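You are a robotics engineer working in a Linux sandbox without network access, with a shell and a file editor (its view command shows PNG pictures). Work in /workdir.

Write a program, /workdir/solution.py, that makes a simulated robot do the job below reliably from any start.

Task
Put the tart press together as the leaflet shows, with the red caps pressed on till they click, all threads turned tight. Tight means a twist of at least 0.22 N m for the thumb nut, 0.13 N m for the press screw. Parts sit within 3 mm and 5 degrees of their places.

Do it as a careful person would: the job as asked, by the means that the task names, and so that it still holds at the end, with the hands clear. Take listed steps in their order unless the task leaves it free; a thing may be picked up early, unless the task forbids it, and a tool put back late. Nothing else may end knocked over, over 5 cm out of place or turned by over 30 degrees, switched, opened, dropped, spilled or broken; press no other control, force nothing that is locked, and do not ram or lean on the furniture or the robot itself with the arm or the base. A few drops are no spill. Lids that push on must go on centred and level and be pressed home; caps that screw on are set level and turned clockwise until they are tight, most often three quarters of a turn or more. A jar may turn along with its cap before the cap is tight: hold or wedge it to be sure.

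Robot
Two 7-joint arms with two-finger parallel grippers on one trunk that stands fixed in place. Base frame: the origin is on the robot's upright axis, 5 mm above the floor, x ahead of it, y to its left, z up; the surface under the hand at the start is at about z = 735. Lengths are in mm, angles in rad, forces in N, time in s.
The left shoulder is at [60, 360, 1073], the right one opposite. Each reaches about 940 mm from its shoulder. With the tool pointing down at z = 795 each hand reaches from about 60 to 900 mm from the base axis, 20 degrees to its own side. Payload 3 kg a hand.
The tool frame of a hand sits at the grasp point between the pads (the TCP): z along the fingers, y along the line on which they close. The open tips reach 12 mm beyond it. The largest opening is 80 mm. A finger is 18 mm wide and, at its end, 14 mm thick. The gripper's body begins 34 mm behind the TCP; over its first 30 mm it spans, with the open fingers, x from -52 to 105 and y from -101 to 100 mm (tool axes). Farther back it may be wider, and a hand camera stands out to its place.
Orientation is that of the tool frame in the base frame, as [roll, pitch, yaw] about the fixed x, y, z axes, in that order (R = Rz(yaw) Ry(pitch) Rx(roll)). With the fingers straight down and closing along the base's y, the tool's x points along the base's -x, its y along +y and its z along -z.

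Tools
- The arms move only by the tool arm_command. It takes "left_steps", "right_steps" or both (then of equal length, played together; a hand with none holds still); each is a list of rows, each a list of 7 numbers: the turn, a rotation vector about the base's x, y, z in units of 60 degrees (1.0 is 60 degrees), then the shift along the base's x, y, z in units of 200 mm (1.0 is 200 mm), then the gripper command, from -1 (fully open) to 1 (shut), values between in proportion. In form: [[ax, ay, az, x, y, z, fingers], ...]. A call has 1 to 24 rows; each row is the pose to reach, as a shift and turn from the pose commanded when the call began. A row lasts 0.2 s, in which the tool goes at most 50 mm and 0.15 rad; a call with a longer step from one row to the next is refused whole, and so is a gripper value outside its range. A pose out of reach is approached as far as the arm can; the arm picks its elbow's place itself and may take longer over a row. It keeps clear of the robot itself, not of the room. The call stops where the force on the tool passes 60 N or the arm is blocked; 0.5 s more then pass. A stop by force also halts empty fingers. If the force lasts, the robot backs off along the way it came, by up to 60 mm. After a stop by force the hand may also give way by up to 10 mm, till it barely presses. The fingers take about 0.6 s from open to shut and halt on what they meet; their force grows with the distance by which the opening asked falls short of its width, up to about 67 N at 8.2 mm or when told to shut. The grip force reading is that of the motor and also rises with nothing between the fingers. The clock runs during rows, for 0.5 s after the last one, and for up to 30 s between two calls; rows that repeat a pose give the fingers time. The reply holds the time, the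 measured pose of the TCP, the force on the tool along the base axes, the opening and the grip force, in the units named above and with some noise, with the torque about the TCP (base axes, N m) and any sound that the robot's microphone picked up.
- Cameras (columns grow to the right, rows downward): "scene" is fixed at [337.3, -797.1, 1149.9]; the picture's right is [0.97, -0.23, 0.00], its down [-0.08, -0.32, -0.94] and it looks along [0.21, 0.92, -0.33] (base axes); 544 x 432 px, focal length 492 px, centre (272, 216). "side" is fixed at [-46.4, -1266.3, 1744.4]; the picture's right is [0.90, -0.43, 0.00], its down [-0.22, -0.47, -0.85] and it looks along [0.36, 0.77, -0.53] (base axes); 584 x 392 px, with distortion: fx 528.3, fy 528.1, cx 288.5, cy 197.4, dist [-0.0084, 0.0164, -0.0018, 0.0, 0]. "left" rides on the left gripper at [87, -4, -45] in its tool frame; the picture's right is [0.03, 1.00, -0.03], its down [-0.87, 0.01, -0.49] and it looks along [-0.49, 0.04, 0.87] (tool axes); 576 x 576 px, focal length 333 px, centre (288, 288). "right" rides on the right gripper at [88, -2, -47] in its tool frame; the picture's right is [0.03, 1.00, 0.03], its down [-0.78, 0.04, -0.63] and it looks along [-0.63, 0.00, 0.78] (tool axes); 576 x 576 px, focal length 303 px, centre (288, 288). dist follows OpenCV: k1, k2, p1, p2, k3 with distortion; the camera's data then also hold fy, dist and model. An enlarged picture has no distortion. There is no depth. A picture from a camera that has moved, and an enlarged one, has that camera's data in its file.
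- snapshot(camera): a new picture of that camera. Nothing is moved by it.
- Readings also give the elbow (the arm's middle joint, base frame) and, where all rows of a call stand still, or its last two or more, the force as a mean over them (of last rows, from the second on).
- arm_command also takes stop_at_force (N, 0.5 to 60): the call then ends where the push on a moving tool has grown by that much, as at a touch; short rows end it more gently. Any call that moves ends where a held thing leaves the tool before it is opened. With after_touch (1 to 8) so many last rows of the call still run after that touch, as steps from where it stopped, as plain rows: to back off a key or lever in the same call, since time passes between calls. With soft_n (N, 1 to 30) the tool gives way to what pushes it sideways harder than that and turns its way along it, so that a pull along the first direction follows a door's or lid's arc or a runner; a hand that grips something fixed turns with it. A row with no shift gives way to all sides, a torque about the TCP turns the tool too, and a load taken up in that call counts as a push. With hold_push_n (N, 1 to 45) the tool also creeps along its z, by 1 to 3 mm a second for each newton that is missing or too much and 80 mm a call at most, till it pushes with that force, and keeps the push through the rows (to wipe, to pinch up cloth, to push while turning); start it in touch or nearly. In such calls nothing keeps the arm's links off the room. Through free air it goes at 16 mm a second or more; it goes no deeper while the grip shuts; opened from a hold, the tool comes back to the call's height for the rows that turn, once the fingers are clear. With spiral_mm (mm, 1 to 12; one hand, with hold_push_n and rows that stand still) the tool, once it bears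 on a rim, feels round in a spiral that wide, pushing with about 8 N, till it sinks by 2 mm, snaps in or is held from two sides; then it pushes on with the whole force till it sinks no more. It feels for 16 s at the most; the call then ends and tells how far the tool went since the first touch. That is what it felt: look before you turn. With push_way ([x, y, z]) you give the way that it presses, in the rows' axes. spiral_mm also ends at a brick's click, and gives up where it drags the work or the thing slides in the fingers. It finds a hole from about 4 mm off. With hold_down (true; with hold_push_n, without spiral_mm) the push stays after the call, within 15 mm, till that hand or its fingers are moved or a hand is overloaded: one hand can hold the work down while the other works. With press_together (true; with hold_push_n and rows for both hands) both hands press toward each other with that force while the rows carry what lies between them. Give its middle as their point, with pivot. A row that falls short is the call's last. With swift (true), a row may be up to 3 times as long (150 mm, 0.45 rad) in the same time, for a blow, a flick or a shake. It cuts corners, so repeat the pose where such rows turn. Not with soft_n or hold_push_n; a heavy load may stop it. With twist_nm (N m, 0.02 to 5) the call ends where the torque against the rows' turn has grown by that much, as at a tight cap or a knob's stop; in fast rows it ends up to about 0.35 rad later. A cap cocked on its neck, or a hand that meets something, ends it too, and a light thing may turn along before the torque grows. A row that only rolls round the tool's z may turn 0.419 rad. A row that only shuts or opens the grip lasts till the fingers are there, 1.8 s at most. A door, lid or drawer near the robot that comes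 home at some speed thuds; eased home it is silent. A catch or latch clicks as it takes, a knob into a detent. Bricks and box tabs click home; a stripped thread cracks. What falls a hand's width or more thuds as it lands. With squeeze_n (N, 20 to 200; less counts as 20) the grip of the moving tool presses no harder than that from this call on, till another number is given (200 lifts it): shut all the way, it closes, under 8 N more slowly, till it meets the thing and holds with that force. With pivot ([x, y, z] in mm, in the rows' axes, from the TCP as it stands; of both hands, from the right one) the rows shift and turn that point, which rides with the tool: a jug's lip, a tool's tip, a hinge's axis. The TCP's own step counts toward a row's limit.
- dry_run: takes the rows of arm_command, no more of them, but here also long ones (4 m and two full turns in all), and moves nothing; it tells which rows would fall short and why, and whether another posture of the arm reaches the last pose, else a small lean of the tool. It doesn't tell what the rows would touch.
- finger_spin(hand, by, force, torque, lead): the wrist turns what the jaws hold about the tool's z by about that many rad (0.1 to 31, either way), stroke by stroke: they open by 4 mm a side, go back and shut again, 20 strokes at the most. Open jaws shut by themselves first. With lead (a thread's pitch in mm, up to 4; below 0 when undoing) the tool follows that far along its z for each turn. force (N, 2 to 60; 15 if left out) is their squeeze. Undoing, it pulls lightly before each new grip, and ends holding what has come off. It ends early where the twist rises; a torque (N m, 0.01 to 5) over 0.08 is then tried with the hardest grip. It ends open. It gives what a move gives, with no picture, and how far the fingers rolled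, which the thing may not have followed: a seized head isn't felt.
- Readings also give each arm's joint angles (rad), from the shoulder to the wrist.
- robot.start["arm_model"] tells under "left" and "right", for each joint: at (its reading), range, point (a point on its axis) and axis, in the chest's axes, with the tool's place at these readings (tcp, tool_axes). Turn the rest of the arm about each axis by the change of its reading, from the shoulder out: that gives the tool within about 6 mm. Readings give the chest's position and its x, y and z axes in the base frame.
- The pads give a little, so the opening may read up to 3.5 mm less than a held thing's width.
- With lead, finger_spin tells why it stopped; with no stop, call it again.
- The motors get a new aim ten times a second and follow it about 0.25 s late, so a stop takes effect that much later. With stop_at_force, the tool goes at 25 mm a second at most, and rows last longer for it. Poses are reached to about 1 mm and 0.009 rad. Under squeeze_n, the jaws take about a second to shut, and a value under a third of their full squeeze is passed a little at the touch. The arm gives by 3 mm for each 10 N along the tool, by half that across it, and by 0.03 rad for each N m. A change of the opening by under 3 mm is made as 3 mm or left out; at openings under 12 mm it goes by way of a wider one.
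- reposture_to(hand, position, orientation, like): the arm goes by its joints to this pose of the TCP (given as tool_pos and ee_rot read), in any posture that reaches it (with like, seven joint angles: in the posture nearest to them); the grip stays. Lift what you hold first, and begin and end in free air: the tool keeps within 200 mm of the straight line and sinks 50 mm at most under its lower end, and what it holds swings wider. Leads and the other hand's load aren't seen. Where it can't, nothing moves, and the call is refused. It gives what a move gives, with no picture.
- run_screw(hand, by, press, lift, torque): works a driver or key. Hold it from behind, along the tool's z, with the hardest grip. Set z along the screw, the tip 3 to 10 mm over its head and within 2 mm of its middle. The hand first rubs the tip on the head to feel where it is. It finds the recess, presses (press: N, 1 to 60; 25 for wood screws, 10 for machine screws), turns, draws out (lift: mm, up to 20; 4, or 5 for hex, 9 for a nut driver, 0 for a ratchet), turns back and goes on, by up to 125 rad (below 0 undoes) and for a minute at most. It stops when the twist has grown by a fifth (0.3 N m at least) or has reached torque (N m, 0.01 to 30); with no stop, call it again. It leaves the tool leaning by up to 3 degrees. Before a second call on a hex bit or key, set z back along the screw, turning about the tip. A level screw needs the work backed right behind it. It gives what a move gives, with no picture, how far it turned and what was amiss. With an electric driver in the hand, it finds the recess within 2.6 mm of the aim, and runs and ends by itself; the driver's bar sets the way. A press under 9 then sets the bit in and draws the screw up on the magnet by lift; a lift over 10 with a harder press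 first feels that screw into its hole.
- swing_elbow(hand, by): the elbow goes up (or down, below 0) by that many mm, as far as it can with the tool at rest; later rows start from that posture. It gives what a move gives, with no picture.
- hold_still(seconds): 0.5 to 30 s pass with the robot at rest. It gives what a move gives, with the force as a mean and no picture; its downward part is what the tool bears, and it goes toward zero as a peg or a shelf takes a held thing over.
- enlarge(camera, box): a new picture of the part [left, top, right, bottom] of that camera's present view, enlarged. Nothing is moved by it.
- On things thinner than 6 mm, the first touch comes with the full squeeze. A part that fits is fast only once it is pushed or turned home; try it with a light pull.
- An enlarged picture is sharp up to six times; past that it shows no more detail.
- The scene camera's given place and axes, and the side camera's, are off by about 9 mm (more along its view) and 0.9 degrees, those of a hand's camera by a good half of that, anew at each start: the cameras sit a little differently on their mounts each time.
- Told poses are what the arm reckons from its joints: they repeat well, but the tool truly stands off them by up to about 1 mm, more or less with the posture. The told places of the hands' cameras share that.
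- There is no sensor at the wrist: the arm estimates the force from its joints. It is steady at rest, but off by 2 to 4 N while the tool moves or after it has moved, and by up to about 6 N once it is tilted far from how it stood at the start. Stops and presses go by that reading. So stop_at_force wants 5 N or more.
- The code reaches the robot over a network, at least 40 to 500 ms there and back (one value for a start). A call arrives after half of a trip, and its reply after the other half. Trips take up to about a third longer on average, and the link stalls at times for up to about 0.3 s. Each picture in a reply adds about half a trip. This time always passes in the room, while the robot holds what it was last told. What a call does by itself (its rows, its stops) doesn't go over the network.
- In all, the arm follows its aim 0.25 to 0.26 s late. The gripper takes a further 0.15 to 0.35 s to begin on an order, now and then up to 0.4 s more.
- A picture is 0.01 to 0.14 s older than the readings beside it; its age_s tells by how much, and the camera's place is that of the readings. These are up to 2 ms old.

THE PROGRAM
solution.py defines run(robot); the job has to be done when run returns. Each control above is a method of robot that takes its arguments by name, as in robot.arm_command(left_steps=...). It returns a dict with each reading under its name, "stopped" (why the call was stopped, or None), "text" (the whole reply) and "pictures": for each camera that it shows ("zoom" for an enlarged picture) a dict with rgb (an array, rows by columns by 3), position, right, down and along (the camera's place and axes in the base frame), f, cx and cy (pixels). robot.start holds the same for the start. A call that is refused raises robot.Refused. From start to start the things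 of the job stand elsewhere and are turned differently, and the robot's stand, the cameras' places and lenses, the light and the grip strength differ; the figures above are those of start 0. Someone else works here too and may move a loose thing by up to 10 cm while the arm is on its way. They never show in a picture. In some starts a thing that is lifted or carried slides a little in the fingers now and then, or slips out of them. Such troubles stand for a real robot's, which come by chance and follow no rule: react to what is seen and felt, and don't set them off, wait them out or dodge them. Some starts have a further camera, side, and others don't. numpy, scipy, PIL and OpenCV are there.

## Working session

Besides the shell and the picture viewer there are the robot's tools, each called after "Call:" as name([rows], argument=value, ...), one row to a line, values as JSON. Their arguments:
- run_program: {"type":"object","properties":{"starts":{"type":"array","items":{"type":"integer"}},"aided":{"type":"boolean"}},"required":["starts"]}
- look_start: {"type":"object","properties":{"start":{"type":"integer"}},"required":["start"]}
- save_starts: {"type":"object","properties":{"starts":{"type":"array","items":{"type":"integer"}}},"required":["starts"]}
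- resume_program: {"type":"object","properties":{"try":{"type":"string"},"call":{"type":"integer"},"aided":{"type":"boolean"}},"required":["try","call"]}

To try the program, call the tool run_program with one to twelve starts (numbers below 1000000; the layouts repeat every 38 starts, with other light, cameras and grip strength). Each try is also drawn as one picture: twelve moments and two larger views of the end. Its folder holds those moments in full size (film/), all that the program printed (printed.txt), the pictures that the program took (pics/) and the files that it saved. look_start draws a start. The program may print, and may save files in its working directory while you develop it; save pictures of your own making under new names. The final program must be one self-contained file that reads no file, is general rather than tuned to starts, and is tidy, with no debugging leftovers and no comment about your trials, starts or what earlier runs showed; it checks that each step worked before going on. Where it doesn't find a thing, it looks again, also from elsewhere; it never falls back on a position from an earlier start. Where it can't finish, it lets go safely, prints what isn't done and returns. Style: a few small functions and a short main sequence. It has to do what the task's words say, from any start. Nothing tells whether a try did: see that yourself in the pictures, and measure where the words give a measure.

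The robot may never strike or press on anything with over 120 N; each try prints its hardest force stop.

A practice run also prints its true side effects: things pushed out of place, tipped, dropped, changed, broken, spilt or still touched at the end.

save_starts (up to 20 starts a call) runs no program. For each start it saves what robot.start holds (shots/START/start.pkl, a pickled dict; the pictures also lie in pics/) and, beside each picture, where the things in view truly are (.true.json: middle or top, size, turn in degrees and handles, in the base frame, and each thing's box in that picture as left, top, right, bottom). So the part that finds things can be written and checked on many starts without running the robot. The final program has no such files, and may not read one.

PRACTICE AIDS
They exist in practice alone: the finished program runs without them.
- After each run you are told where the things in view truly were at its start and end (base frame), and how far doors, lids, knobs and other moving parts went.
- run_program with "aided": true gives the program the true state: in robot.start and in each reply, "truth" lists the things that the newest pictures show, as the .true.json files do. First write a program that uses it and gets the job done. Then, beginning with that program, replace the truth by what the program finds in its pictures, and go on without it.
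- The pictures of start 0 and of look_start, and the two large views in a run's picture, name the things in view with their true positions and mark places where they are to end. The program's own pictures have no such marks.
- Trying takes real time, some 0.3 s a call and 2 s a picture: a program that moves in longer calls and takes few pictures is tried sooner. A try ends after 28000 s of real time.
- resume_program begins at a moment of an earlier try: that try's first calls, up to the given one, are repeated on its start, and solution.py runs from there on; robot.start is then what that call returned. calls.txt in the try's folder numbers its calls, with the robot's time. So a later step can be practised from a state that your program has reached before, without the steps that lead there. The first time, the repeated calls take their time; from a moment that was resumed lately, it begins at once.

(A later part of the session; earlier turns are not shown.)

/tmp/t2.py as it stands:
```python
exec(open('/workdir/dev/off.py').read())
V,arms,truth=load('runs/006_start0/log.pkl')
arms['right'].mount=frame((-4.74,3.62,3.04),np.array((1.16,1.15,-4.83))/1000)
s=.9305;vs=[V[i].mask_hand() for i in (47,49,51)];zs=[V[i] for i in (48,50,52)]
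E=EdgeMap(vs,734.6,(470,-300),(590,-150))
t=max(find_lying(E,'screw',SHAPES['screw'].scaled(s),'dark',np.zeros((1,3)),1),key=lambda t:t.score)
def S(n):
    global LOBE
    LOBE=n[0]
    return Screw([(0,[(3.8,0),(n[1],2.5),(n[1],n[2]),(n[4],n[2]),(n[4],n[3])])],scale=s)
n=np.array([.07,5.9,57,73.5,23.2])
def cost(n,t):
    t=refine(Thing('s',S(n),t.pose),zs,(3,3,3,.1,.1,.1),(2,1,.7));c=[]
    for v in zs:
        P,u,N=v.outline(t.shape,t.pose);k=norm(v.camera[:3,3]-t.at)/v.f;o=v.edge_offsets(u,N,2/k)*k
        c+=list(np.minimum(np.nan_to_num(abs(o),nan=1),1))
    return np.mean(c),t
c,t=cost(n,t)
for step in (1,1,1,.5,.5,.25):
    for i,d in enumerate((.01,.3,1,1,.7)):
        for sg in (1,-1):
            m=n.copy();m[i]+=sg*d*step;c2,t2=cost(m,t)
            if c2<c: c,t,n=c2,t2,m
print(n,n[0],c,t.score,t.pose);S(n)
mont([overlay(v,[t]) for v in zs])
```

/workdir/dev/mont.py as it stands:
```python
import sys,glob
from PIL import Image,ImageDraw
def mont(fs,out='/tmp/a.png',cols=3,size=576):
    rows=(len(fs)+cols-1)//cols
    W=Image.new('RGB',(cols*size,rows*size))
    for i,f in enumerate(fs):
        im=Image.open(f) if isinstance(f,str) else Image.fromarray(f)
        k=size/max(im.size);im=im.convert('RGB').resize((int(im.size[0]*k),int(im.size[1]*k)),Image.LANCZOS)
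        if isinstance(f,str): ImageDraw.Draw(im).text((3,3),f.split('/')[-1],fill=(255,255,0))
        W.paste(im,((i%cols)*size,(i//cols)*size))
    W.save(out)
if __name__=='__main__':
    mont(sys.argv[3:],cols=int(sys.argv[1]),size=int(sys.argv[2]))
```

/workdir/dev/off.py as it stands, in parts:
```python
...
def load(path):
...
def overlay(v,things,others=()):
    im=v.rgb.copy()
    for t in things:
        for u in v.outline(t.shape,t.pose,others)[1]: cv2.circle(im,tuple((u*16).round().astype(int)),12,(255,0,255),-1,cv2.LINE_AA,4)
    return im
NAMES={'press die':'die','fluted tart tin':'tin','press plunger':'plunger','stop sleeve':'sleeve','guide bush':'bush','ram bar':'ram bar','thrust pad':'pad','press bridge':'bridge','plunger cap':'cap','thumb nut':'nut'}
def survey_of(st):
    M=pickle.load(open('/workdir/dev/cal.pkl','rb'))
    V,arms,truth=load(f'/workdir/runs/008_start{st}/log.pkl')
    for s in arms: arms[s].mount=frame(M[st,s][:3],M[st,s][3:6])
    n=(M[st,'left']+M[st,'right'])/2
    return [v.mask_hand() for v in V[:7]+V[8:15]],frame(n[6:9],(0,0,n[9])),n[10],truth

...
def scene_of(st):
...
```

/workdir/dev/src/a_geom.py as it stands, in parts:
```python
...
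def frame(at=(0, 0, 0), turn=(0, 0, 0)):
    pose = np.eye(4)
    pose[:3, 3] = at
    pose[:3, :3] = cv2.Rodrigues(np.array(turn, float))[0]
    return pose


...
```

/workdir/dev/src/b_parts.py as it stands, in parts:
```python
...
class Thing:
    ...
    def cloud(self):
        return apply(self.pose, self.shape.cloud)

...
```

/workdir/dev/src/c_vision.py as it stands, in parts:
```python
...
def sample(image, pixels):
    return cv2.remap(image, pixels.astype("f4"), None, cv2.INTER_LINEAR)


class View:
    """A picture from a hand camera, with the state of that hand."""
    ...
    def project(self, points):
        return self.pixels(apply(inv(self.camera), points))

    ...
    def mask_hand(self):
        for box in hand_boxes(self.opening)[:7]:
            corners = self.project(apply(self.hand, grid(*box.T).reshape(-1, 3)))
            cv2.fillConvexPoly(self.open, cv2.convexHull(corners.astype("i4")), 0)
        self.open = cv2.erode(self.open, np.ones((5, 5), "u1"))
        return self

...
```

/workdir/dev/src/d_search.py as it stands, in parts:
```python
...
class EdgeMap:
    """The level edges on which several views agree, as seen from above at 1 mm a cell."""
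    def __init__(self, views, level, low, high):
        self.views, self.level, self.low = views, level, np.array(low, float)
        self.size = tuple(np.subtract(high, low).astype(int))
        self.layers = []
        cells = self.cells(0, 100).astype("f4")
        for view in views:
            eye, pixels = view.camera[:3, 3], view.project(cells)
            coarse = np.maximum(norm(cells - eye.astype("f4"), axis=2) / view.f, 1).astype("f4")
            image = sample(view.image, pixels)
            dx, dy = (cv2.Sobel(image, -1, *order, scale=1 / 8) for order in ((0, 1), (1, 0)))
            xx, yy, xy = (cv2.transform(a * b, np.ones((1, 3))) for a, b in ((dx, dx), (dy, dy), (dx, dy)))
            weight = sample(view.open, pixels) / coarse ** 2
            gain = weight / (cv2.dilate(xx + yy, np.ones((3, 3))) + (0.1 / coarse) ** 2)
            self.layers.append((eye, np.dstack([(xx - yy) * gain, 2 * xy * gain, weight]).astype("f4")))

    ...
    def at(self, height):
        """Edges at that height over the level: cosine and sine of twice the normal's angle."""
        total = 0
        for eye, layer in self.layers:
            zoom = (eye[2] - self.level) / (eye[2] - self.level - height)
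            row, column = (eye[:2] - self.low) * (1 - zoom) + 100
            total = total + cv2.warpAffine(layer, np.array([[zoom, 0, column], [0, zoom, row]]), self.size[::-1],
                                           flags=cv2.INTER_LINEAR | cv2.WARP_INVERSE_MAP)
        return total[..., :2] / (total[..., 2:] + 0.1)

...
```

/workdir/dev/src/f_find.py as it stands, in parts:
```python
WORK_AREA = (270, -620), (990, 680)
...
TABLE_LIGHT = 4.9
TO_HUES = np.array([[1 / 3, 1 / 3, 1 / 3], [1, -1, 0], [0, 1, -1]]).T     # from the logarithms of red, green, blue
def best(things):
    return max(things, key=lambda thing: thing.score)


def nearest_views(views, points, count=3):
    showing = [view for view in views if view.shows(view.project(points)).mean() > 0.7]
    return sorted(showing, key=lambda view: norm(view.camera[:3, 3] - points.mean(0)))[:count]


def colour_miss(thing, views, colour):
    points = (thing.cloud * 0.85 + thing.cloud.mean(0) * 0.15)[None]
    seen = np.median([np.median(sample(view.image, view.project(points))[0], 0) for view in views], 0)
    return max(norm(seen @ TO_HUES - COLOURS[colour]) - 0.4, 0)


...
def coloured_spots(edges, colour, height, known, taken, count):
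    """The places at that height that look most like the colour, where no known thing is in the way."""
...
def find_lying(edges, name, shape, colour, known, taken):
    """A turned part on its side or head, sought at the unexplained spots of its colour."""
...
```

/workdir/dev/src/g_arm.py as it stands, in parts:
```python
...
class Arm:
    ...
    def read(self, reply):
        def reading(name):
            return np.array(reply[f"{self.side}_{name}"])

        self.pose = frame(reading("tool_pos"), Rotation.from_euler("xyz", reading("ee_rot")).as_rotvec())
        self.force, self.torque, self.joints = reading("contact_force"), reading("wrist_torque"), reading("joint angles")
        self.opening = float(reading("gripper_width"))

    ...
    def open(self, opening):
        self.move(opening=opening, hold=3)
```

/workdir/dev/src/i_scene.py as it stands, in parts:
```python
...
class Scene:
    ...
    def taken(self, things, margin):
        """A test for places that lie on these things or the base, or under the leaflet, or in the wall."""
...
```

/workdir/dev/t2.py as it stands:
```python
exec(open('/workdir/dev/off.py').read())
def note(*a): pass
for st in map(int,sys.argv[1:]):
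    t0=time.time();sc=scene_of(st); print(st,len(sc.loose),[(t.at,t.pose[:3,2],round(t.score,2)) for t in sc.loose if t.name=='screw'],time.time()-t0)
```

Call:
run_program(starts=[18,19,20,21,22,23,24,25,26,27], aided=true)

```text
start 18: the program ran to its end; ended at 101 s after 64 calls; force stops 0; side effects: none; picture: runs/017_start18/film.png
truly, at the start (base frame, mm): press die middle [400.0, -178.0, 743.0], turned 170.0 degrees; fluted tart tin middle [829.0, -340.0, 742.0], turned 70.0 degrees; press plunger middle [713.0, -201.0, 762.0], turned -166.0 degrees; stop sleeve middle [595.0, 331.0, 755.0], turned 123.0 degrees; guide bush middle [490.0, 218.0, 744.0], turned -27.0 degrees; press die middle [754.0, -374.0, 743.0], turned 153.0 degrees; fluted tart tin middle [632.0, 200.0, 742.0], turned -16.0 degrees; press plunger middle [598.0, 250.0, 762.0], turned 12.0 degrees; stop sleeve middle [433.0, -116.0, 755.0], turned 124.0 degrees; guide bush middle [544.0, -333.0, 744.0], turned 155.0 degrees; ram bar middle [716.0, 142.0, 740.0], turned 78.0 degrees; thrust pad middle [748.0, -275.0, 742.0], turned 68.0 degrees; press bridge middle [772.0, -54.0, 741.0], turned -85.0 degrees; plunger cap middle [348.0, -157.0, 742.0], turned -47.0 degrees; thumb nut middle [463.0, -50.0, 741.0], turned -30.0 degrees; plunger cap middle [806.0, 317.0, 742.0], turned -168.0 degrees
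truly, at the end (base frame, mm): press die middle [400.0, -178.0, 743.0], turned 170.0 degrees; fluted tart tin middle [829.0, -340.0, 742.0], turned 70.0 degrees; press plunger middle [713.0, -201.0, 762.0], turned -166.0 degrees; stop sleeve middle [595.0, 331.0, 755.0], turned 123.0 degrees; guide bush middle [490.0, 218.0, 744.0], turned -27.0 degrees; press die middle [754.0, -374.0, 743.0], turned 153.0 degrees; fluted tart tin middle [632.0, 200.0, 742.0], turned -16.0 degrees; press plunger middle [598.0, 250.0, 762.0], turned 12.0 degrees; stop sleeve middle [433.0, -116.0, 755.0], turned 124.0 degrees; guide bush middle [544.0, -333.0, 744.0], turned 155.0 degrees; ram bar middle [716.0, 142.0, 740.0], turned 78.0 degrees; thrust pad middle [748.0, -275.0, 742.0], turned 68.0 degrees; press bridge middle [772.0, -54.0, 741.0], turned -85.0 degrees; plunger cap middle [348.0, -157.0, 742.0], turned -47.0 degrees; thumb nut middle [463.0, -50.0, 741.0], turned -30.0 degrees; plunger cap middle [806.0, 317.0, 742.0], turned -168.0 degrees

start 19: the program ran to its end; ended at 99 s after 64 calls; force stops 0; side effects: none; picture: runs/017_start19/film.png
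truly, at the start (base frame, mm): press die middle [563.0, 424.0, 741.0], turned 44.0 degrees; fluted tart tin middle [675.0, 295.0, 740.0], turned -33.0 degrees; press plunger middle [666.0, -174.0, 759.0], turned 68.0 degrees; stop sleeve middle [517.0, 35.0, 753.0], turned -25.0 degrees; guide bush middle [471.0, 6.0, 742.0], turned -47.0 degrees; press die middle [452.0, 68.0, 741.0], turned -175.0 degrees; fluted tart tin middle [707.0, 439.0, 740.0], turned 59.0 degrees; press plunger middle [776.0, 446.0, 759.0], turned 38.0 degrees; stop sleeve middle [587.0, 246.0, 753.0], turned -168.0 degrees; guide bush middle [778.0, 212.0, 742.0], turned -14.0 degrees; ram bar middle [687.0, 67.0, 737.0], turned -78.0 degrees; thrust pad middle [750.0, -355.0, 740.0], turned -153.0 degrees; press bridge middle [787.0, 35.0, 739.0], turned -73.0 degrees; plunger cap middle [816.0, -172.0, 740.0], turned 160.0 degrees; thumb nut middle [700.0, -229.0, 739.0], turned -21.0 degrees; plunger cap middle [607.0, -304.0, 740.0], turned 104.0 degrees
truly, at the end (base frame, mm): press die middle [563.0, 424.0, 741.0], turned 44.0 degrees; fluted tart tin middle [675.0, 295.0, 740.0], turned -33.0 degrees; press plunger middle [666.0, -174.0, 759.0], turned 68.0 degrees; stop sleeve middle [517.0, 35.0, 753.0], turned -25.0 degrees; guide bush middle [471.0, 6.0, 742.0], turned -47.0 degrees; press die middle [452.0, 68.0, 741.0], turned -175.0 degrees; fluted tart tin middle [707.0, 439.0, 740.0], turned 59.0 degrees; press plunger middle [776.0, 446.0, 759.0], turned 38.0 degrees; stop sleeve middle [587.0, 246.0, 753.0], turned -168.0 degrees; guide bush middle [778.0, 212.0, 742.0], turned -14.0 degrees; ram bar middle [687.0, 67.0, 737.0], turned -78.0 degrees; thrust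 pad middle [750.0, -355.0, 740.0], turned -153.0 degrees; press bridge middle [787.0, 35.0, 739.0], turned -73.0 degrees; plunger cap middle [816.0, -172.0, 740.0], turned 160.0 degrees; thumb nut middle [700.0, -229.0, 739.0], turned -21.0 degrees; plunger cap middle [607.0, -304.0, 740.0], turned 104.0 degrees

start 20: the program did not end by itself; ended at 119 s after 64 calls; force stops 0; side effects: none; picture: runs/017_start20/film.png
truly, at the start (base frame, mm): press die middle [819.0, 367.0, 757.0], turned -41.0 degrees; fluted tart tin middle [543.0, -194.0, 757.0], turned 107.0 degrees; press plunger middle [408.0, 303.0, 777.0], turned 28.0 degrees; stop sleeve middle [530.0, 34.0, 770.0], turned 179.0 degrees; guide bush middle [526.0, -55.0, 758.0], turned -120.0 degrees; press die middle [769.0, 6.0, 757.0], turned -9.0 degrees; fluted tart tin middle [462.0, -63.0, 757.0], turned 8.0 degrees; press plunger middle [583.0, 348.0, 777.0], turned 129.0 degrees; stop sleeve middle [721.0, -105.0, 770.0], turned -25.0 degrees; guide bush middle [676.0, 353.0, 758.0], turned -41.0 degrees; ram bar middle [696.0, 62.0, 754.0], turned -100.0 degrees; thrust pad middle [427.0, 128.0, 757.0], turned -109.0 degrees; press bridge middle [822.0, 200.0, 756.0], turned 82.0 degrees; plunger cap middle [723.0, -169.0, 757.0], turned 62.0 degrees; thumb nut middle [488.0, 366.0, 756.0], turned 122.0 degrees; plunger cap middle [789.0, -264.0, 757.0], turned 35.0 degrees
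truly, at the end (base frame, mm): press die middle [819.0, 367.0, 757.0], turned -41.0 degrees; fluted tart tin middle [543.0, -194.0, 757.0], turned 107.0 degrees; press plunger middle [408.0, 303.0, 777.0], turned 28.0 degrees; stop sleeve middle [530.0, 34.0, 770.0], turned 179.0 degrees; guide bush middle [526.0, -55.0, 758.0], turned -120.0 degrees; press die middle [769.0, 6.0, 757.0], turned -9.0 degrees; fluted tart tin middle [462.0, -63.0, 757.0], turned 8.0 degrees; press plunger middle [583.0, 348.0, 777.0], turned 129.0 degrees; stop sleeve middle [721.0, -105.0, 770.0], turned -25.0 degrees; guide bush middle [676.0, 353.0, 758.0], turned -41.0 degrees; ram bar middle [696.0, 62.0, 754.0], turned -100.0 degrees; thrust pad middle [427.0, 128.0, 757.0], turned -109.0 degrees; press bridge middle [822.0, 200.0, 756.0], turned 82.0 degrees; plunger cap middle [723.0, -169.0, 757.0], turned 62.0 degrees; thumb nut middle [488.0, 366.0, 756.0], turned 122.0 degrees; plunger cap middle [789.0, -264.0, 757.0], turned 35.0 degrees

start 21: the program ran to its end; ended at 102 s after 64 calls; force stops 0; side effects: none; picture: runs/017_start21/film.png
truly, at the start (base frame, mm): press die middle [491.0, 65.0, 752.0], turned 116.0 degrees; fluted tart tin middle [549.0, 280.0, 751.0], turned -75.0 degrees; press plunger middle [483.0, -355.0, 770.0], turned -95.0 degrees; stop sleeve middle [781.0, -205.0, 764.0], turned -20.0 degrees; guide bush middle [546.0, -150.0, 752.0], turned -6.0 degrees; press die middle [453.0, -255.0, 752.0], turned 95.0 degrees; fluted tart tin middle [789.0, -269.0, 751.0], turned 67.0 degrees; press plunger middle [741.0, 317.0, 770.0], turned -141.0 degrees; stop sleeve middle [611.0, 183.0, 764.0], turned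 102.0 degrees; guide bush middle [775.0, 257.0, 752.0], turned 82.0 degrees; ram bar middle [778.0, -40.0, 748.0], turned 91.0 degrees; thrust pad middle [774.0, -399.0, 751.0], turned 126.0 degrees; press bridge middle [687.0, -126.0, 750.0], turned 85.0 degrees; plunger cap middle [787.0, 187.0, 751.0], turned 166.0 degrees; thumb nut middle [461.0, 227.0, 750.0], turned -59.0 degrees; plunger cap middle [378.0, -210.0, 751.0], turned -7.0 degrees
truly, at the end (base frame, mm): press die middle [491.0, 65.0, 752.0], turned 116.0 degrees; fluted tart tin middle [549.0, 280.0, 751.0], turned -75.0 degrees; press plunger middle [483.0, -355.0, 770.0], turned -95.0 degrees; stop sleeve middle [781.0, -205.0, 764.0], turned -20.0 degrees; guide bush middle [546.0, -150.0, 752.0], turned -6.0 degrees; press die middle [453.0, -255.0, 752.0], turned 95.0 degrees; fluted tart tin middle [789.0, -269.0, 751.0], turned 67.0 degrees; press plunger middle [741.0, 317.0, 770.0], turned -141.0 degrees; stop sleeve middle [611.0, 183.0, 764.0], turned 102.0 degrees; guide bush middle [775.0, 257.0, 752.0], turned 82.0 degrees; ram bar middle [778.0, -40.0, 748.0], turned 91.0 degrees; thrust pad middle [774.0, -399.0, 751.0], turned 126.0 degrees; press bridge middle [687.0, -126.0, 750.0], turned 85.0 degrees; plunger cap middle [787.0, 187.0, 751.0], turned 166.0 degrees; thumb nut middle [461.0, 227.0, 750.0], turned -59.0 degrees; plunger cap middle [378.0, -210.0, 751.0], turned -7.0 degrees

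start 22: the program ran to its end; ended at 103 s after 64 calls; force stops 0; side effects: none; picture: runs/017_start22/film.png
truly, at the start (base frame, mm): press die middle [443.0, -42.0, 746.0], turned -167.0 degrees; fluted tart tin middle [591.0, 332.0, 746.0], turned -147.0 degrees; press plunger middle [795.0, -181.0, 765.0], turned -144.0 degrees; stop sleeve middle [701.0, 278.0, 758.0], turned 123.0 degrees; guide bush middle [497.0, -106.0, 747.0], turned -149.0 degrees; press die middle [794.0, -36.0, 746.0], turned 44.0 degrees; fluted tart tin middle [477.0, 130.0, 746.0], turned 44.0 degrees; press plunger middle [712.0, 406.0, 765.0], turned -166.0 degrees; stop sleeve middle [756.0, -389.0, 758.0], turned 18.0 degrees; guide bush middle [687.0, -276.0, 747.0], turned 45.0 degrees; ram bar middle [709.0, -60.0, 743.0], turned -77.0 degrees; thrust pad middle [613.0, 171.0, 746.0], turned -85.0 degrees; press bridge middle [794.0, 112.0, 745.0], turned -112.0 degrees; plunger cap middle [759.0, -263.0, 746.0], turned -144.0 degrees; thumb nut middle [824.0, -304.0, 745.0], turned 163.0 degrees; plunger cap middle [402.0, -170.0, 746.0], turned 47.0 degrees
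truly, at the end (base frame, mm): press die middle [443.0, -42.0, 746.0], turned -167.0 degrees; fluted tart tin middle [591.0, 332.0, 746.0], turned -147.0 degrees; press plunger middle [795.0, -181.0, 765.0], turned -144.0 degrees; stop sleeve middle [701.0, 278.0, 758.0], turned 123.0 degrees; guide bush middle [497.0, -106.0, 747.0], turned -149.0 degrees; press die middle [794.0, -36.0, 746.0], turned 44.0 degrees; fluted tart tin middle [477.0, 130.0, 746.0], turned 44.0 degrees; press plunger middle [712.0, 406.0, 765.0], turned -166.0 degrees; stop sleeve middle [756.0, -389.0, 758.0], turned 18.0 degrees; guide bush middle [687.0, -276.0, 747.0], turned 45.0 degrees; ram bar middle [709.0, -60.0, 743.0], turned -77.0 degrees; thrust pad middle [613.0, 171.0, 746.0], turned -85.0 degrees; press bridge middle [794.0, 112.0, 745.0], turned -112.0 degrees; plunger cap middle [759.0, -263.0, 746.0], turned -144.0 degrees; thumb nut middle [824.0, -304.0, 745.0], turned 163.0 degrees; plunger cap middle [402.0, -170.0, 746.0], turned 47.0 degrees

start 23: the program did not end by itself; ended at 113 s after 64 calls; force stops 0; side effects: none; picture: runs/017_start23/film.png
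truly, at the start (base frame, mm): press die middle [798.0, 289.0, 754.0], turned 74.0 degrees; fluted tart tin middle [707.0, -288.0, 754.0], turned 38.0 degrees; press plunger middle [561.0, 290.0, 774.0], turned 152.0 degrees; stop sleeve middle [783.0, -56.0, 767.0], turned -168.0 degrees; guide bush middle [531.0, -240.0, 755.0], turned 10.0 degrees; press die middle [382.0, 12.0, 754.0], turned -177.0 degrees; fluted tart tin middle [612.0, -248.0, 754.0], turned -32.0 degrees; press plunger middle [699.0, 211.0, 774.0], turned -123.0 degrees; stop sleeve middle [675.0, -224.0, 767.0], turned 86.0 degrees; guide bush middle [642.0, 403.0, 755.0], turned -115.0 degrees; ram bar middle [655.0, -15.0, 751.0], turned 104.0 degrees; thrust pad middle [344.0, -176.0, 754.0], turned -72.0 degrees; press bridge middle [723.0, -2.0, 753.0], turned -83.0 degrees; plunger cap middle [415.0, -87.0, 754.0], turned 0.0 degrees; thumb nut middle [466.0, -204.0, 753.0], turned 136.0 degrees; plunger cap middle [387.0, -133.0, 754.0], turned 124.0 degrees
truly, at the end (base frame, mm): press die middle [798.0, 289.0, 754.0], turned 74.0 degrees; fluted tart tin middle [707.0, -288.0, 754.0], turned 38.0 degrees; press plunger middle [561.0, 290.0, 774.0], turned 152.0 degrees; stop sleeve middle [783.0, -56.0, 767.0], turned -168.0 degrees; guide bush middle [531.0, -240.0, 755.0], turned 10.0 degrees; press die middle [382.0, 12.0, 754.0], turned -177.0 degrees; fluted tart tin middle [612.0, -248.0, 754.0], turned -32.0 degrees; press plunger middle [699.0, 211.0, 774.0], turned -123.0 degrees; stop sleeve middle [675.0, -224.0, 767.0], turned 86.0 degrees; guide bush middle [642.0, 403.0, 755.0], turned -115.0 degrees; ram bar middle [655.0, -15.0, 751.0], turned 104.0 degrees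; thrust pad middle [344.0, -176.0, 754.0], turned -72.0 degrees; press bridge middle [723.0, -2.0, 753.0], turned -83.0 degrees; plunger cap middle [415.0, -87.0, 754.0], turned 0.0 degrees; thumb nut middle [466.0, -204.0, 753.0], turned 136.0 degrees; plunger cap middle [387.0, -133.0, 754.0], turned 124.0 degrees

start 24: the program did not end by itself; ended at 112 s after 64 calls; force stops 0; side effects: none; picture: runs/017_start24/film.png
truly, at the start (base frame, mm): press die middle [764.0, 253.0, 748.0], turned 170.0 degrees; fluted tart tin middle [630.0, 187.0, 748.0], turned -107.0 degrees; press plunger middle [531.0, -248.0, 767.0], turned -111.0 degrees; stop sleeve middle [677.0, -424.0, 761.0], turned 157.0 degrees; guide bush middle [511.0, -30.0, 749.0], turned 102.0 degrees; press die middle [773.0, 96.0, 748.0], turned -129.0 degrees; fluted tart tin middle [386.0, -291.0, 748.0], turned 24.0 degrees; press plunger middle [859.0, 308.0, 767.0], turned 164.0 degrees; stop sleeve middle [628.0, 287.0, 761.0], turned -157.0 degrees; guide bush middle [503.0, -156.0, 749.0], turned -123.0 degrees; ram bar middle [755.0, -143.0, 745.0], turned 93.0 degrees; thrust pad middle [663.0, -230.0, 748.0], turned -153.0 degrees; press bridge middle [685.0, -45.0, 747.0], turned -103.0 degrees; plunger cap middle [765.0, -338.0, 748.0], turned 165.0 degrees; thumb nut middle [532.0, 151.0, 747.0], turned -138.0 degrees; plunger cap middle [589.0, -155.0, 748.0], turned -59.0 degrees
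truly, at the end (base frame, mm): press die middle [764.0, 253.0, 748.0], turned 170.0 degrees; fluted tart tin middle [630.0, 187.0, 748.0], turned -107.0 degrees; press plunger middle [531.0, -248.0, 767.0], turned -111.0 degrees; stop sleeve middle [677.0, -424.0, 761.0], turned 157.0 degrees; guide bush middle [511.0, -30.0, 749.0], turned 102.0 degrees; press die middle [773.0, 96.0, 748.0], turned -129.0 degrees; fluted tart tin middle [386.0, -291.0, 748.0], turned 24.0 degrees; press plunger middle [859.0, 308.0, 767.0], turned 164.0 degrees; stop sleeve middle [628.0, 287.0, 761.0], turned -157.0 degrees; guide bush middle [503.0, -156.0, 749.0], turned -123.0 degrees; ram bar middle [755.0, -143.0, 745.0], turned 93.0 degrees; thrust pad middle [663.0, -230.0, 748.0], turned -153.0 degrees; press bridge middle [685.0, -45.0, 747.0], turned -103.0 degrees; plunger cap middle [765.0, -338.0, 748.0], turned 165.0 degrees; thumb nut middle [532.0, 151.0, 747.0], turned -138.0 degrees; plunger cap middle [589.0, -155.0, 748.0], turned -59.0 degrees

start 25: the program ran to its end; ended at 111 s after 64 calls; force stops 0; side effects: none; picture: runs/017_start25/film.png
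truly, at the start (base frame, mm): press die middle [811.0, -97.0, 753.0], turned -167.0 degrees; fluted tart tin middle [477.0, 236.0, 752.0], turned -124.0 degrees; press plunger middle [464.0, 447.0, 773.0], turned 86.0 degrees; stop sleeve middle [677.0, -358.0, 766.0], turned -167.0 degrees; guide bush middle [429.0, 50.0, 754.0], turned 166.0 degrees; press die middle [800.0, 344.0, 753.0], turned -116.0 degrees; fluted tart tin middle [402.0, -37.0, 752.0], turned 1.0 degrees; press plunger middle [648.0, 248.0, 773.0], turned -26.0 degrees; stop sleeve middle [917.0, -256.0, 766.0], turned 171.0 degrees; guide bush middle [454.0, -270.0, 754.0], turned 145.0 degrees; ram bar middle [715.0, 20.0, 749.0], turned 80.0 degrees; thrust pad middle [460.0, 114.0, 752.0], turned -123.0 degrees; press bridge middle [803.0, 76.0, 751.0], turned -81.0 degrees; plunger cap middle [512.0, 8.0, 752.0], turned 156.0 degrees; thumb nut middle [821.0, -236.0, 751.0], turned -87.0 degrees; plunger cap middle [656.0, -275.0, 752.0], turned -164.0 degrees
truly, at the end (base frame, mm): press die middle [811.0, -97.0, 753.0], turned -167.0 degrees; fluted tart tin middle [477.0, 236.0, 752.0], turned -124.0 degrees; press plunger middle [464.0, 447.0, 773.0], turned 86.0 degrees; stop sleeve middle [677.0, -358.0, 766.0], turned -167.0 degrees; guide bush middle [429.0, 50.0, 754.0], turned 166.0 degrees; press die middle [800.0, 344.0, 753.0], turned -116.0 degrees; fluted tart tin middle [402.0, -37.0, 752.0], turned 1.0 degrees; press plunger middle [648.0, 248.0, 773.0], turned -26.0 degrees; stop sleeve middle [917.0, -256.0, 766.0], turned 171.0 degrees; guide bush middle [454.0, -270.0, 754.0], turned 145.0 degrees; ram bar middle [715.0, 20.0, 749.0], turned 80.0 degrees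; thrust pad middle [460.0, 114.0, 752.0], turned -123.0 degrees; press bridge middle [803.0, 76.0, 751.0], turned -81.0 degrees; plunger cap middle [512.0, 8.0, 752.0], turned 156.0 degrees; thumb nut middle [821.0, -236.0, 751.0], turned -87.0 degrees; plunger cap middle [656.0, -275.0, 752.0], turned -164.0 degrees

start 26: the program ran to its end; ended at 107 s after 64 calls; force stops 0; side effects: none; picture: runs/017_start26/film.png
truly, at the start (base frame, mm): press die middle [847.0, -418.0, 756.0], turned -97.0 degrees; fluted tart tin middle [828.0, -339.0, 755.0], turned 74.0 degrees; press plunger middle [645.0, 338.0, 775.0], turned 45.0 degrees; stop sleeve middle [660.0, -264.0, 768.0], turned 152.0 degrees; guide bush middle [577.0, -264.0, 757.0], turned -68.0 degrees; press die middle [592.0, 60.0, 756.0], turned -54.0 degrees; fluted tart tin middle [750.0, 306.0, 755.0], turned 18.0 degrees; press plunger middle [702.0, -289.0, 775.0], turned 54.0 degrees; stop sleeve middle [498.0, 196.0, 768.0], turned 49.0 degrees; guide bush middle [604.0, 199.0, 757.0], turned -34.0 degrees; ram bar middle [825.0, 81.0, 752.0], turned -104.0 degrees; thrust pad middle [605.0, -12.0, 755.0], turned 163.0 degrees; press bridge middle [879.0, -48.0, 754.0], turned -94.0 degrees; plunger cap middle [946.0, 320.0, 755.0], turned -89.0 degrees; thumb nut middle [538.0, 34.0, 754.0], turned 64.0 degrees; plunger cap middle [539.0, -46.0, 755.0], turned -148.0 degrees
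truly, at the end (base frame, mm): press die middle [847.0, -418.0, 756.0], turned -97.0 degrees; fluted tart tin middle [828.0, -339.0, 755.0], turned 74.0 degrees; press plunger middle [645.0, 338.0, 775.0], turned 45.0 degrees; stop sleeve middle [660.0, -264.0, 768.0], turned 152.0 degrees; guide bush middle [577.0, -264.0, 757.0], turned -68.0 degrees; press die middle [592.0, 60.0, 756.0], turned -54.0 degrees; fluted tart tin middle [750.0, 306.0, 755.0], turned 18.0 degrees; press plunger middle [702.0, -289.0, 775.0], turned 54.0 degrees; stop sleeve middle [498.0, 196.0, 768.0], turned 49.0 degrees; guide bush middle [604.0, 199.0, 757.0], turned -34.0 degrees; ram bar middle [825.0, 81.0, 752.0], turned -104.0 degrees; thrust pad middle [605.0, -12.0, 755.0], turned 163.0 degrees; press bridge middle [879.0, -48.0, 754.0], turned -94.0 degrees; plunger cap middle [946.0, 320.0, 755.0], turned -89.0 degrees; thumb nut middle [538.0, 34.0, 754.0], turned 64.0 degrees; plunger cap middle [539.0, -46.0, 755.0], turned -148.0 degrees

start 27: the program ran to its end; ended at 113 s after 64 calls; force stops 0; side effects: none; picture: runs/017_start27/film.png
truly, at the start (base frame, mm): press die middle [755.0, 462.0, 742.0], turned 51.0 degrees; fluted tart tin middle [848.0, -236.0, 741.0], turned 21.0 degrees; press plunger middle [609.0, -92.0, 761.0], turned -165.0 degrees; stop sleeve middle [658.0, -334.0, 754.0], turned -172.0 degrees; guide bush middle [433.0, 126.0, 743.0], turned 177.0 degrees; press die middle [578.0, 301.0, 742.0], turned -79.0 degrees; fluted tart tin middle [366.0, 38.0, 741.0], turned 112.0 degrees; press plunger middle [750.0, 359.0, 761.0], turned -83.0 degrees; stop sleeve middle [467.0, 167.0, 754.0], turned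 -162.0 degrees; guide bush middle [785.0, -211.0, 743.0], turned 42.0 degrees; ram bar middle [708.0, 138.0, 739.0], turned -98.0 degrees; thrust pad middle [477.0, 258.0, 741.0], turned -45.0 degrees; press bridge middle [779.0, -6.0, 741.0], turned 100.0 degrees; plunger cap middle [432.0, -90.0, 741.0], turned 46.0 degrees; thumb nut middle [715.0, -140.0, 741.0], turned 166.0 degrees; plunger cap middle [650.0, 510.0, 741.0], turned 116.0 degrees
truly, at the end (base frame, mm): press die middle [755.0, 462.0, 742.0], turned 51.0 degrees; fluted tart tin middle [848.0, -236.0, 741.0], turned 21.0 degrees; press plunger middle [609.0, -92.0, 761.0], turned -165.0 degrees; stop sleeve middle [658.0, -334.0, 754.0], turned -172.0 degrees; guide bush middle [433.0, 126.0, 743.0], turned 177.0 degrees; press die middle [578.0, 301.0, 742.0], turned -79.0 degrees; fluted tart tin middle [366.0, 38.0, 741.0], turned 112.0 degrees; press plunger middle [750.0, 359.0, 761.0], turned -83.0 degrees; stop sleeve middle [467.0, 167.0, 754.0], turned -162.0 degrees; guide bush middle [785.0, -211.0, 743.0], turned 42.0 degrees; ram bar middle [708.0, 138.0, 739.0], turned -98.0 degrees; thrust pad middle [477.0, 258.0, 741.0], turned -45.0 degrees; press bridge middle [779.0, -6.0, 741.0], turned 100.0 degrees; plunger cap middle [432.0, -90.0, 741.0], turned 46.0 degrees; thumb nut middle [715.0, -140.0, 741.0], turned 166.0 degrees; plunger cap middle [650.0, 510.0, 741.0], turned 116.0 degrees
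```

```bash
cd /workdir; cat runs/016_start9/printed.txt | tail -3; ls runs/016_start9 runs/016_start9/pics | head -20 | tr '\n' ' '; cat /sys/fs/cgroup/memory.events 2>/dev/null | tr '\n' ' '; dmesg 2>/dev/null | tail -3; for d in runs/01[67]_*; do echo -n "${d#runs/} "; grep -h '^64 loose' $d/notes.txt | cut -c4-80 | tr '\n' ' '; grep -c '\*' $d/notes.txt; done
```

```text
runs/016_start9: calls.txt film film.png notes.txt pics printed.txt solution.py  runs/016_start9/pics: 000_left.json 000_left.png 000_right.json 000_right.png 000_scene.json 000_scene.png 000_side.json 000_side.png 006_left.json 006_left.png 016_start12 loose 18 ((blo 621 -429 0.52) (scr 277 372 0.17) (plu 668 226 0.98) (plu 663  0
016_start13 0
016_start14 loose 18 ((blo 596 -326 0.54) (scr 375 -258 0.38) (plu 835 285 0.83) (plu 744 0
016_start15 loose 18 ((blo 633 -338 0.49) (scr 482 -351 0.30) (plu 631 -229 0.90) (plu 74 0
016_start16 loose 17 ((blo 673 -228 0.54) (plu 787 446 0.80) (plu 530 -364 0.97) (nut 444 0
016_start17 loose 18 ((blo 627 -308 0.44) (scr 618 -149 0.31) (plu 805 368 0.88) (plu 536 0
016_start2 loose 18 ((blo 690 -243 0.61) (scr 476 -317 0.28) (plu 772 247 0.96) (plu 545 0
016_start4 loose 18 ((blo 629 -98 0.53) (scr 609 -21 0.36) (plu 561 552 0.73) (plu 779 4 0
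016_start7 loose 18 ((blo 628 -345 0.58) (scr 809 -291 0.24) (plu 562 244 1.03) (plu 645 0
016_start9 0
017_start18 loose 18 ((blo 609 -411 0.62) (scr 628 -247 0.37) (plu 713 -201 0.98) (plu 59 0
017_start19 loose 18 ((blo 682 -291 0.40) (scr 664 21 0.30) (plu 775 447 0.87) (plu 666 - 0
017_start20 0
017_start21 loose 18 ((blo 634 -412 0.59) (scr 290 374 0.16) (plu 481 -356 0.93) (plu 740 0
017_start22 loose 18 ((blo 718 -331 0.45) (scr 570 -344 0.15) (plu 712 407 0.88) (plu 795 0
017_start23 0
017_start24 0
017_start25 loose 18 ((blo 717 -274 0.46) (scr 969 661 0.17) (plu 463 448 0.81) (plu 648  0
017_start26 loose 18 ((blo 677 -379 0.44) (scr 295 167 0.17) (plu 645 338 0.97) (plu 702  0
017_start27 loose 18 ((blo 684 -231 0.59) (scr 632 -189 0.23) (plu 752 359 0.92) (plu 609 0
```

```bash
cd /workdir/dev; cat ../runs/016_start9/pics/006_left.json | tr -d ' \n' | cut -c1-400; echo; python3 - <<'EOF'
p='off.py';s=open(p).read()
s=s.replace('''def survey_of(st):
''','''def views_of(run,st):
    import json,re
    start=pickle.load(open(f'/workdir/shots/{st}/start.pkl','rb')); robot=types.SimpleNamespace(start=start)
    arms={s:Arm(robot,s) for s in('left','right')}; off={s:inv(View(start['pictures'][s],a).told)@a.pose for s,a in arms.items()}; cal={}
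    for l in open(run+'/notes.txt'):
        if ' cal ' in l: cal[l.split()[2]]=np.array([float(x) for x in re.findall(r'-?\\d+\\.\\d+',l)])/[1,1,1,1e3,1e3,1e3,1,1,1,1e3,1e3]
    V=[]
    for f in sorted(glob.glob(run+'/pics/*.json')):
        n,side=f.split('/')[-1][:-5].split('_')
        if int(n)==0 or side not in arms: continue
        pic=json.load(open(f)); pic['rgb']=cv2.imread(f[:-4]+'png')[...,::-1].copy(); a=arms[side]; a.mount=frame(cal[side][:3],cal[side][3:6])
        v=View(pic,a); v.hand=v.told@off[side]; v.rgb=pic['rgb']; v.tag=int(n); V.append(v.mask_hand())
    return V,(cal['left']+cal['right'])/2
def survey_of(st):
    if st not in (0,1,3,5,6,8,10,11):
        V,n=views_of(glob.glob(f'/workdir/runs/01[67]_start{st}')[0],st)
        return V[:7]+V[10:17],frame(n[6:9],(0,0,n[9])),n[10],None
''')
open(p,'w').write(s)
p='src/d_search.py';s=open(p).read()
s=s.replace('weight]).astype("f4")))','weight]).astype("f2")))').replace('cv2.warpAffine(layer, np','cv2.warpAffine(layer.astype("f4"), np')
open(p,'w').write(s)
EOF
export OMP_NUM_THREADS=1 OPENBLAS_NUM_THREADS=1; sed -i 's/print(st,len.*/print(st,len(sc.loose),*[f"{t.at[:2].round()} {t.pose[2,2]:.1f} {t.score:.2f}" for t in sc.loose if t.name=="screw"],end="; ")/' t2.py; python3 t2.py 2 4 7 9 12 13 14 15 16 17 & python3 t2.py 18 19 20 21 22 23 24 25 26 27; wait
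python3 - <<'EOF'
exec(open('/workdir/dev/off.py').read())
ims=[]
for st in (12,16,21,22,25,26):
    V=survey_of(st)[0]; ims.append(V[7].rgb[40:380,100:530])
cv2.imwrite('/tmp/a.png',np.vstack([np.hstack(ims[:3]),np.hstack(ims[3:])])[...,::-1])
EOF
```

```text
{"position":[469.4,293.1,1123.2],"right":[0.0562,0.9959,0.0712],"down":[0.8554,-0.0849,0.511],"along":[0.5149,0.0322,-0.8566],"f":296.3,"cx":288.0,"cy":288.0,"age_s":0.02}

18 18 [ 629. -248.] 0.3 0.37; 19 18 [664.  21.] 0.3 0.30; 20 18 [ 627. -191.] 0.3 0.29; 21 18 [291. 375.] -1.0 0.15; 22 18 [ 570. -344.] -1.0 0.15; 23 17; 24 18 [ 516. -420.] 0.3 0.24; 25 17; 26 18 [296. 167.] 0.3 0.17; 27 18 [ 633. -190.] 0.3 0.23; 2 18 [ 477. -318.] 0.3 0.28; 4 18 [610. -21.] 0.3 0.36; 7 18 [ 809. -291.] 0.3 0.23; 9 18 [ 577. -271.] -1.0 0.20; 12 18 [278. 372.] -1.0 0.17; 13 18 [ 830. -346.] 0.3 0.37; 14 18 [ 376. -258.] 0.3 0.38; 15 18 [ 483. -352.] 0.3 0.30; 16 17; 17 18 [ 618. -149.] 0.3 0.31; 
```

View /tmp/a.png

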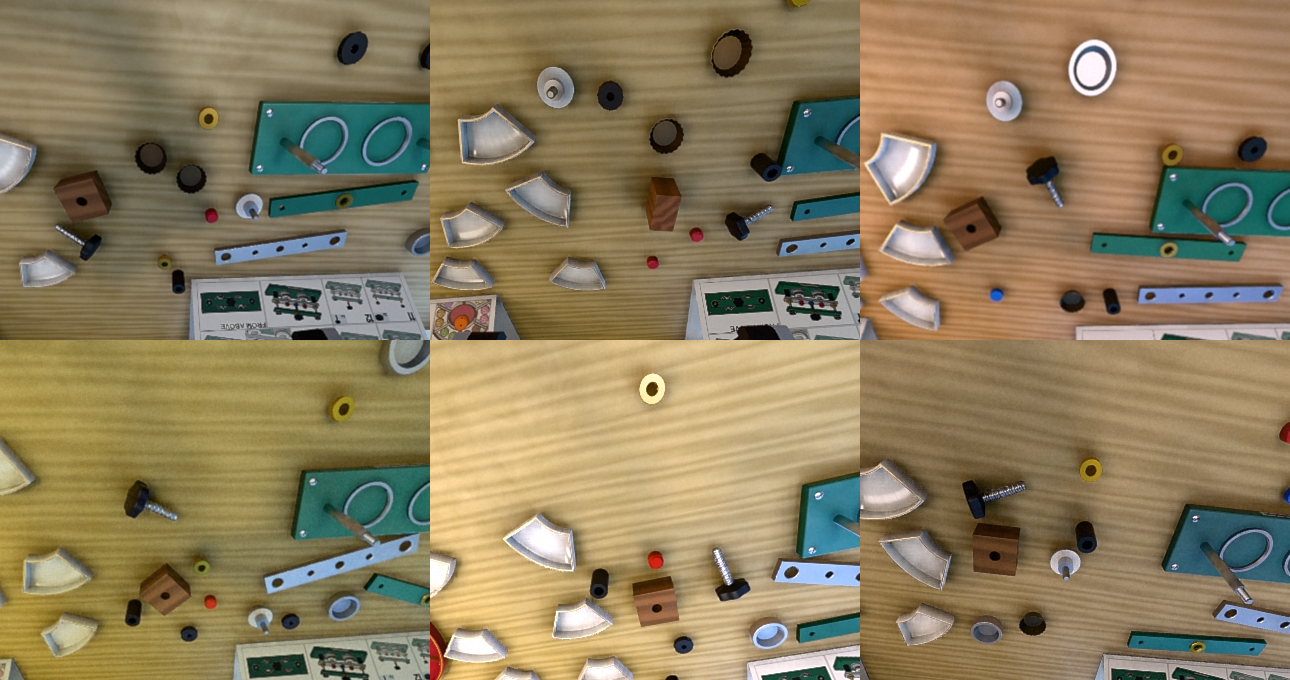

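```bash
cd /workdir/dev; cat > t3.py <<'EOF'
exec(open('/workdir/dev/off.py').read())
ims=[]
for st in map(int,sys.argv[2:]):
    sc=scene_of(st); V=survey_of(st)[0]; loose=[t for t in sc.loose if t.name!='screw']
    edges=EdgeMap([],sc.table,*WORK_AREA); edges.views=V
    spots=coloured_spots(edges,'dark',20,sc.press+loose,sc.taken(loose,5),6)
    row=[]
    for sp in spots:
        v=nearest_views(V,sp[None])[0]; u=v.project(sp[None])[0]
        row.append(cv2.resize(cv2.getRectSubPix(v.rgb,(110,110),tuple(u)),(130,130)))
    found=list(find_lying(edges,'screw',sc.shapes['screw'],'dark',sc.press+loose,sc.taken(loose,5)))
    t=best([t for t in found if t.pose[2,2]>0 and 350<t.at[0]<900]); vs=nearest_views(V,t.cloud)
    print(st,t.at,round(t.score,2),round(colour_miss(t,vs,'dark'),2))
    for v in vs:
        u=v.project(t.cloud.mean(0)[None])[0]; row.append(cv2.resize(cv2.getRectSubPix(overlay(v,[t]),(90,90),tuple(u)),(130,130)))
    ims.append(np.hstack(row))
cv2.imwrite(sys.argv[1],np.vstack(ims)[...,::-1])
EOF
export OMP_NUM_THREADS=1 OPENBLAS_NUM_THREADS=1; python3 t3.py /tmp/b.png 12 16 21 3 & python3 t3.py /tmp/c.png 22 25 26 23; wait; python3 -c "
import cv2,numpy as np
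cv2.imwrite('/tmp/a.png',np.vstack([cv2.imread('/tmp/b.png'),cv2.imread('/tmp/c.png')]))"
```

```text
22 [820.62 -40.49 742.44] -0.07 0.53
25 [368.62 432.79 748.37] -0.09 0.43
12 [ 596.82 -347.81  753.78] 0.26 0
16 [638.93 -86.23 745.2 ] 0.06 0.14
21 [ 533.88 -311.16  746.66] -0.05 0.41
3 [508.43 -66.1  748.95] 0.08 0.19Traceback (most recent call last):
  File "/workdir/dev/t3.py", line 12, in <module>
    t=best([t for t in found if t.pose[2,2]>0 and 350<t.at[0]<900]); vs=nearest_views(V,t.cloud)
  File "/workdir/dev/src/f_find.py", line 9, in best
    return max(things, key=lambda thing: thing.score)
ValueError: max() iterable argument is empty
[ WARN:0@0.018] global loadsave.cpp:275 findDecoder imread_('/tmp/c.png'): can't open/read file: check file path/integrity
Traceback (most recent call last):
  File "<string>", line 3, in <module>
    cv2.imwrite('/tmp/a.png',np.vstack([cv2.imread('/tmp/b.png'),cv2.imread('/tmp/c.png')]))
                             ~~~~~~~~~^^^^^^^^^^^^^^^^^^^^^^^^^^^^^^^^^^^^^^^^^^^^^^^^^^^^^
ValueError: all the input arrays must have same number of dimensions, but the array at index 0 has 3 dimension(s) and the array at index 1 has 2 dimension(s)
```

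View /tmp/a.png

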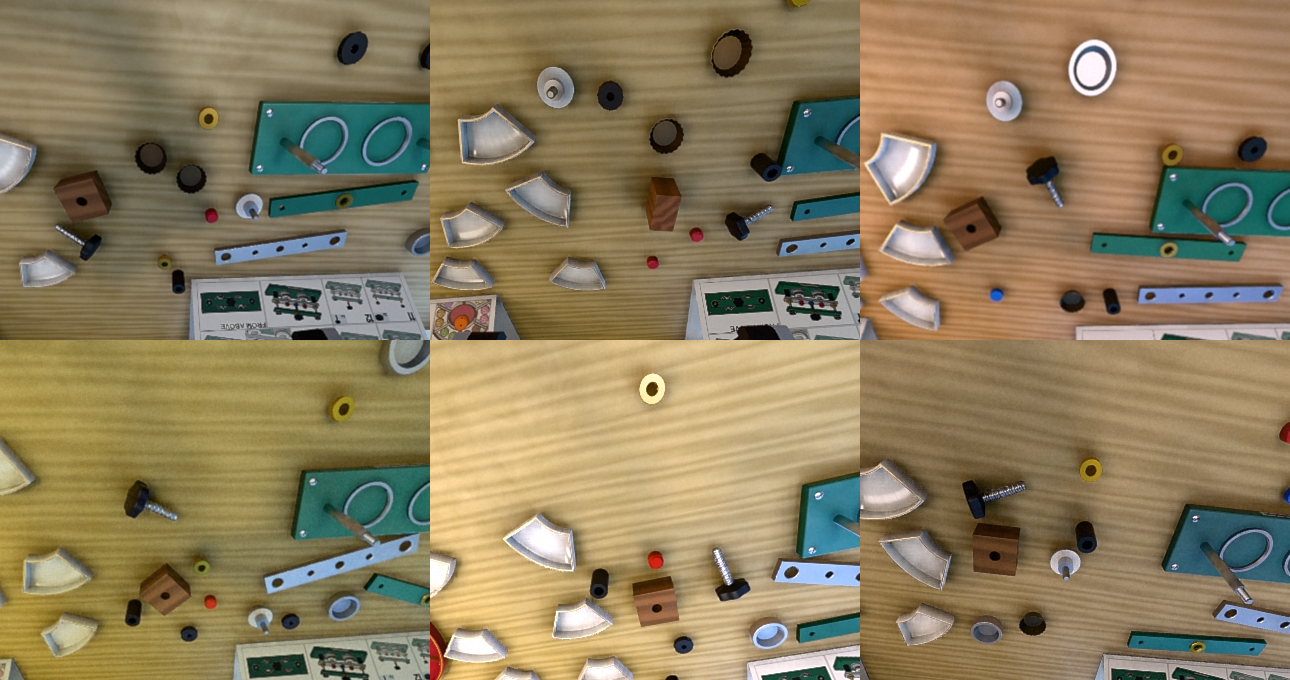

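```bash
cd /workdir/dev; python3 - <<'EOF'
exec(open('/workdir/dev/off.py').read())
C={}
for st in (0,1,2,4,5,6,7,8,10,11,13,14,15,17,18,19,20,24,27):
    sc=scene_of(st); V=survey_of(st)[0]
    for t in sc.loose:
        if t.shape.boxes: continue
        cl=t.cloud if t.name!='screw' else t.cloud[t.shape.cloud[:,2]>58*sc.scale]
        pts=(cl*.6+cl.mean(0)*.4)[None]
        for v in nearest_views(V,t.cloud):
            h=np.median(sample(v.image,v.project(pts))[0],0)@TO_HUES; h[0]+=TABLE_LIGHT-np.median(v.image[:300].mean(2))
            C.setdefault(t.name,[]).append(h)
    C.setdefault('table',[]).append(np.median(V[0].image[:250].reshape(-1,3),0)@TO_HUES)
for k,c in C.items(): print(k,np.median(c,0),np.std(c,0))
EOF
```

```text
sleeve [ 3.65  0.01 -0.03] [0.17 0.14 0.14]
pad [ 4.65 -0.79 -0.61] [0.14 0.38 0.12]
bush [4.56 0.19 0.87] [0.25 0.09 0.26]
nut [ 4.04 -0.12 -0.15] [0.19 0.17 0.12]
die [ 5.08 -0.08 -0.09] [0.25 0.12 0.1 ]
cap [4.46 1.1  0.08] [0.19 0.23 0.29]
tin [4.46 0.16 0.3 ] [0.33 0.12 0.16]
plunger [ 4.94 -0.08 -0.06] [0.19 0.11 0.08]
screw [ 3.6  -0.07 -0.06] [0.22 0.21 0.2 ]
table [4.88 0.07 0.18] [0.1  0.07 0.07]
```

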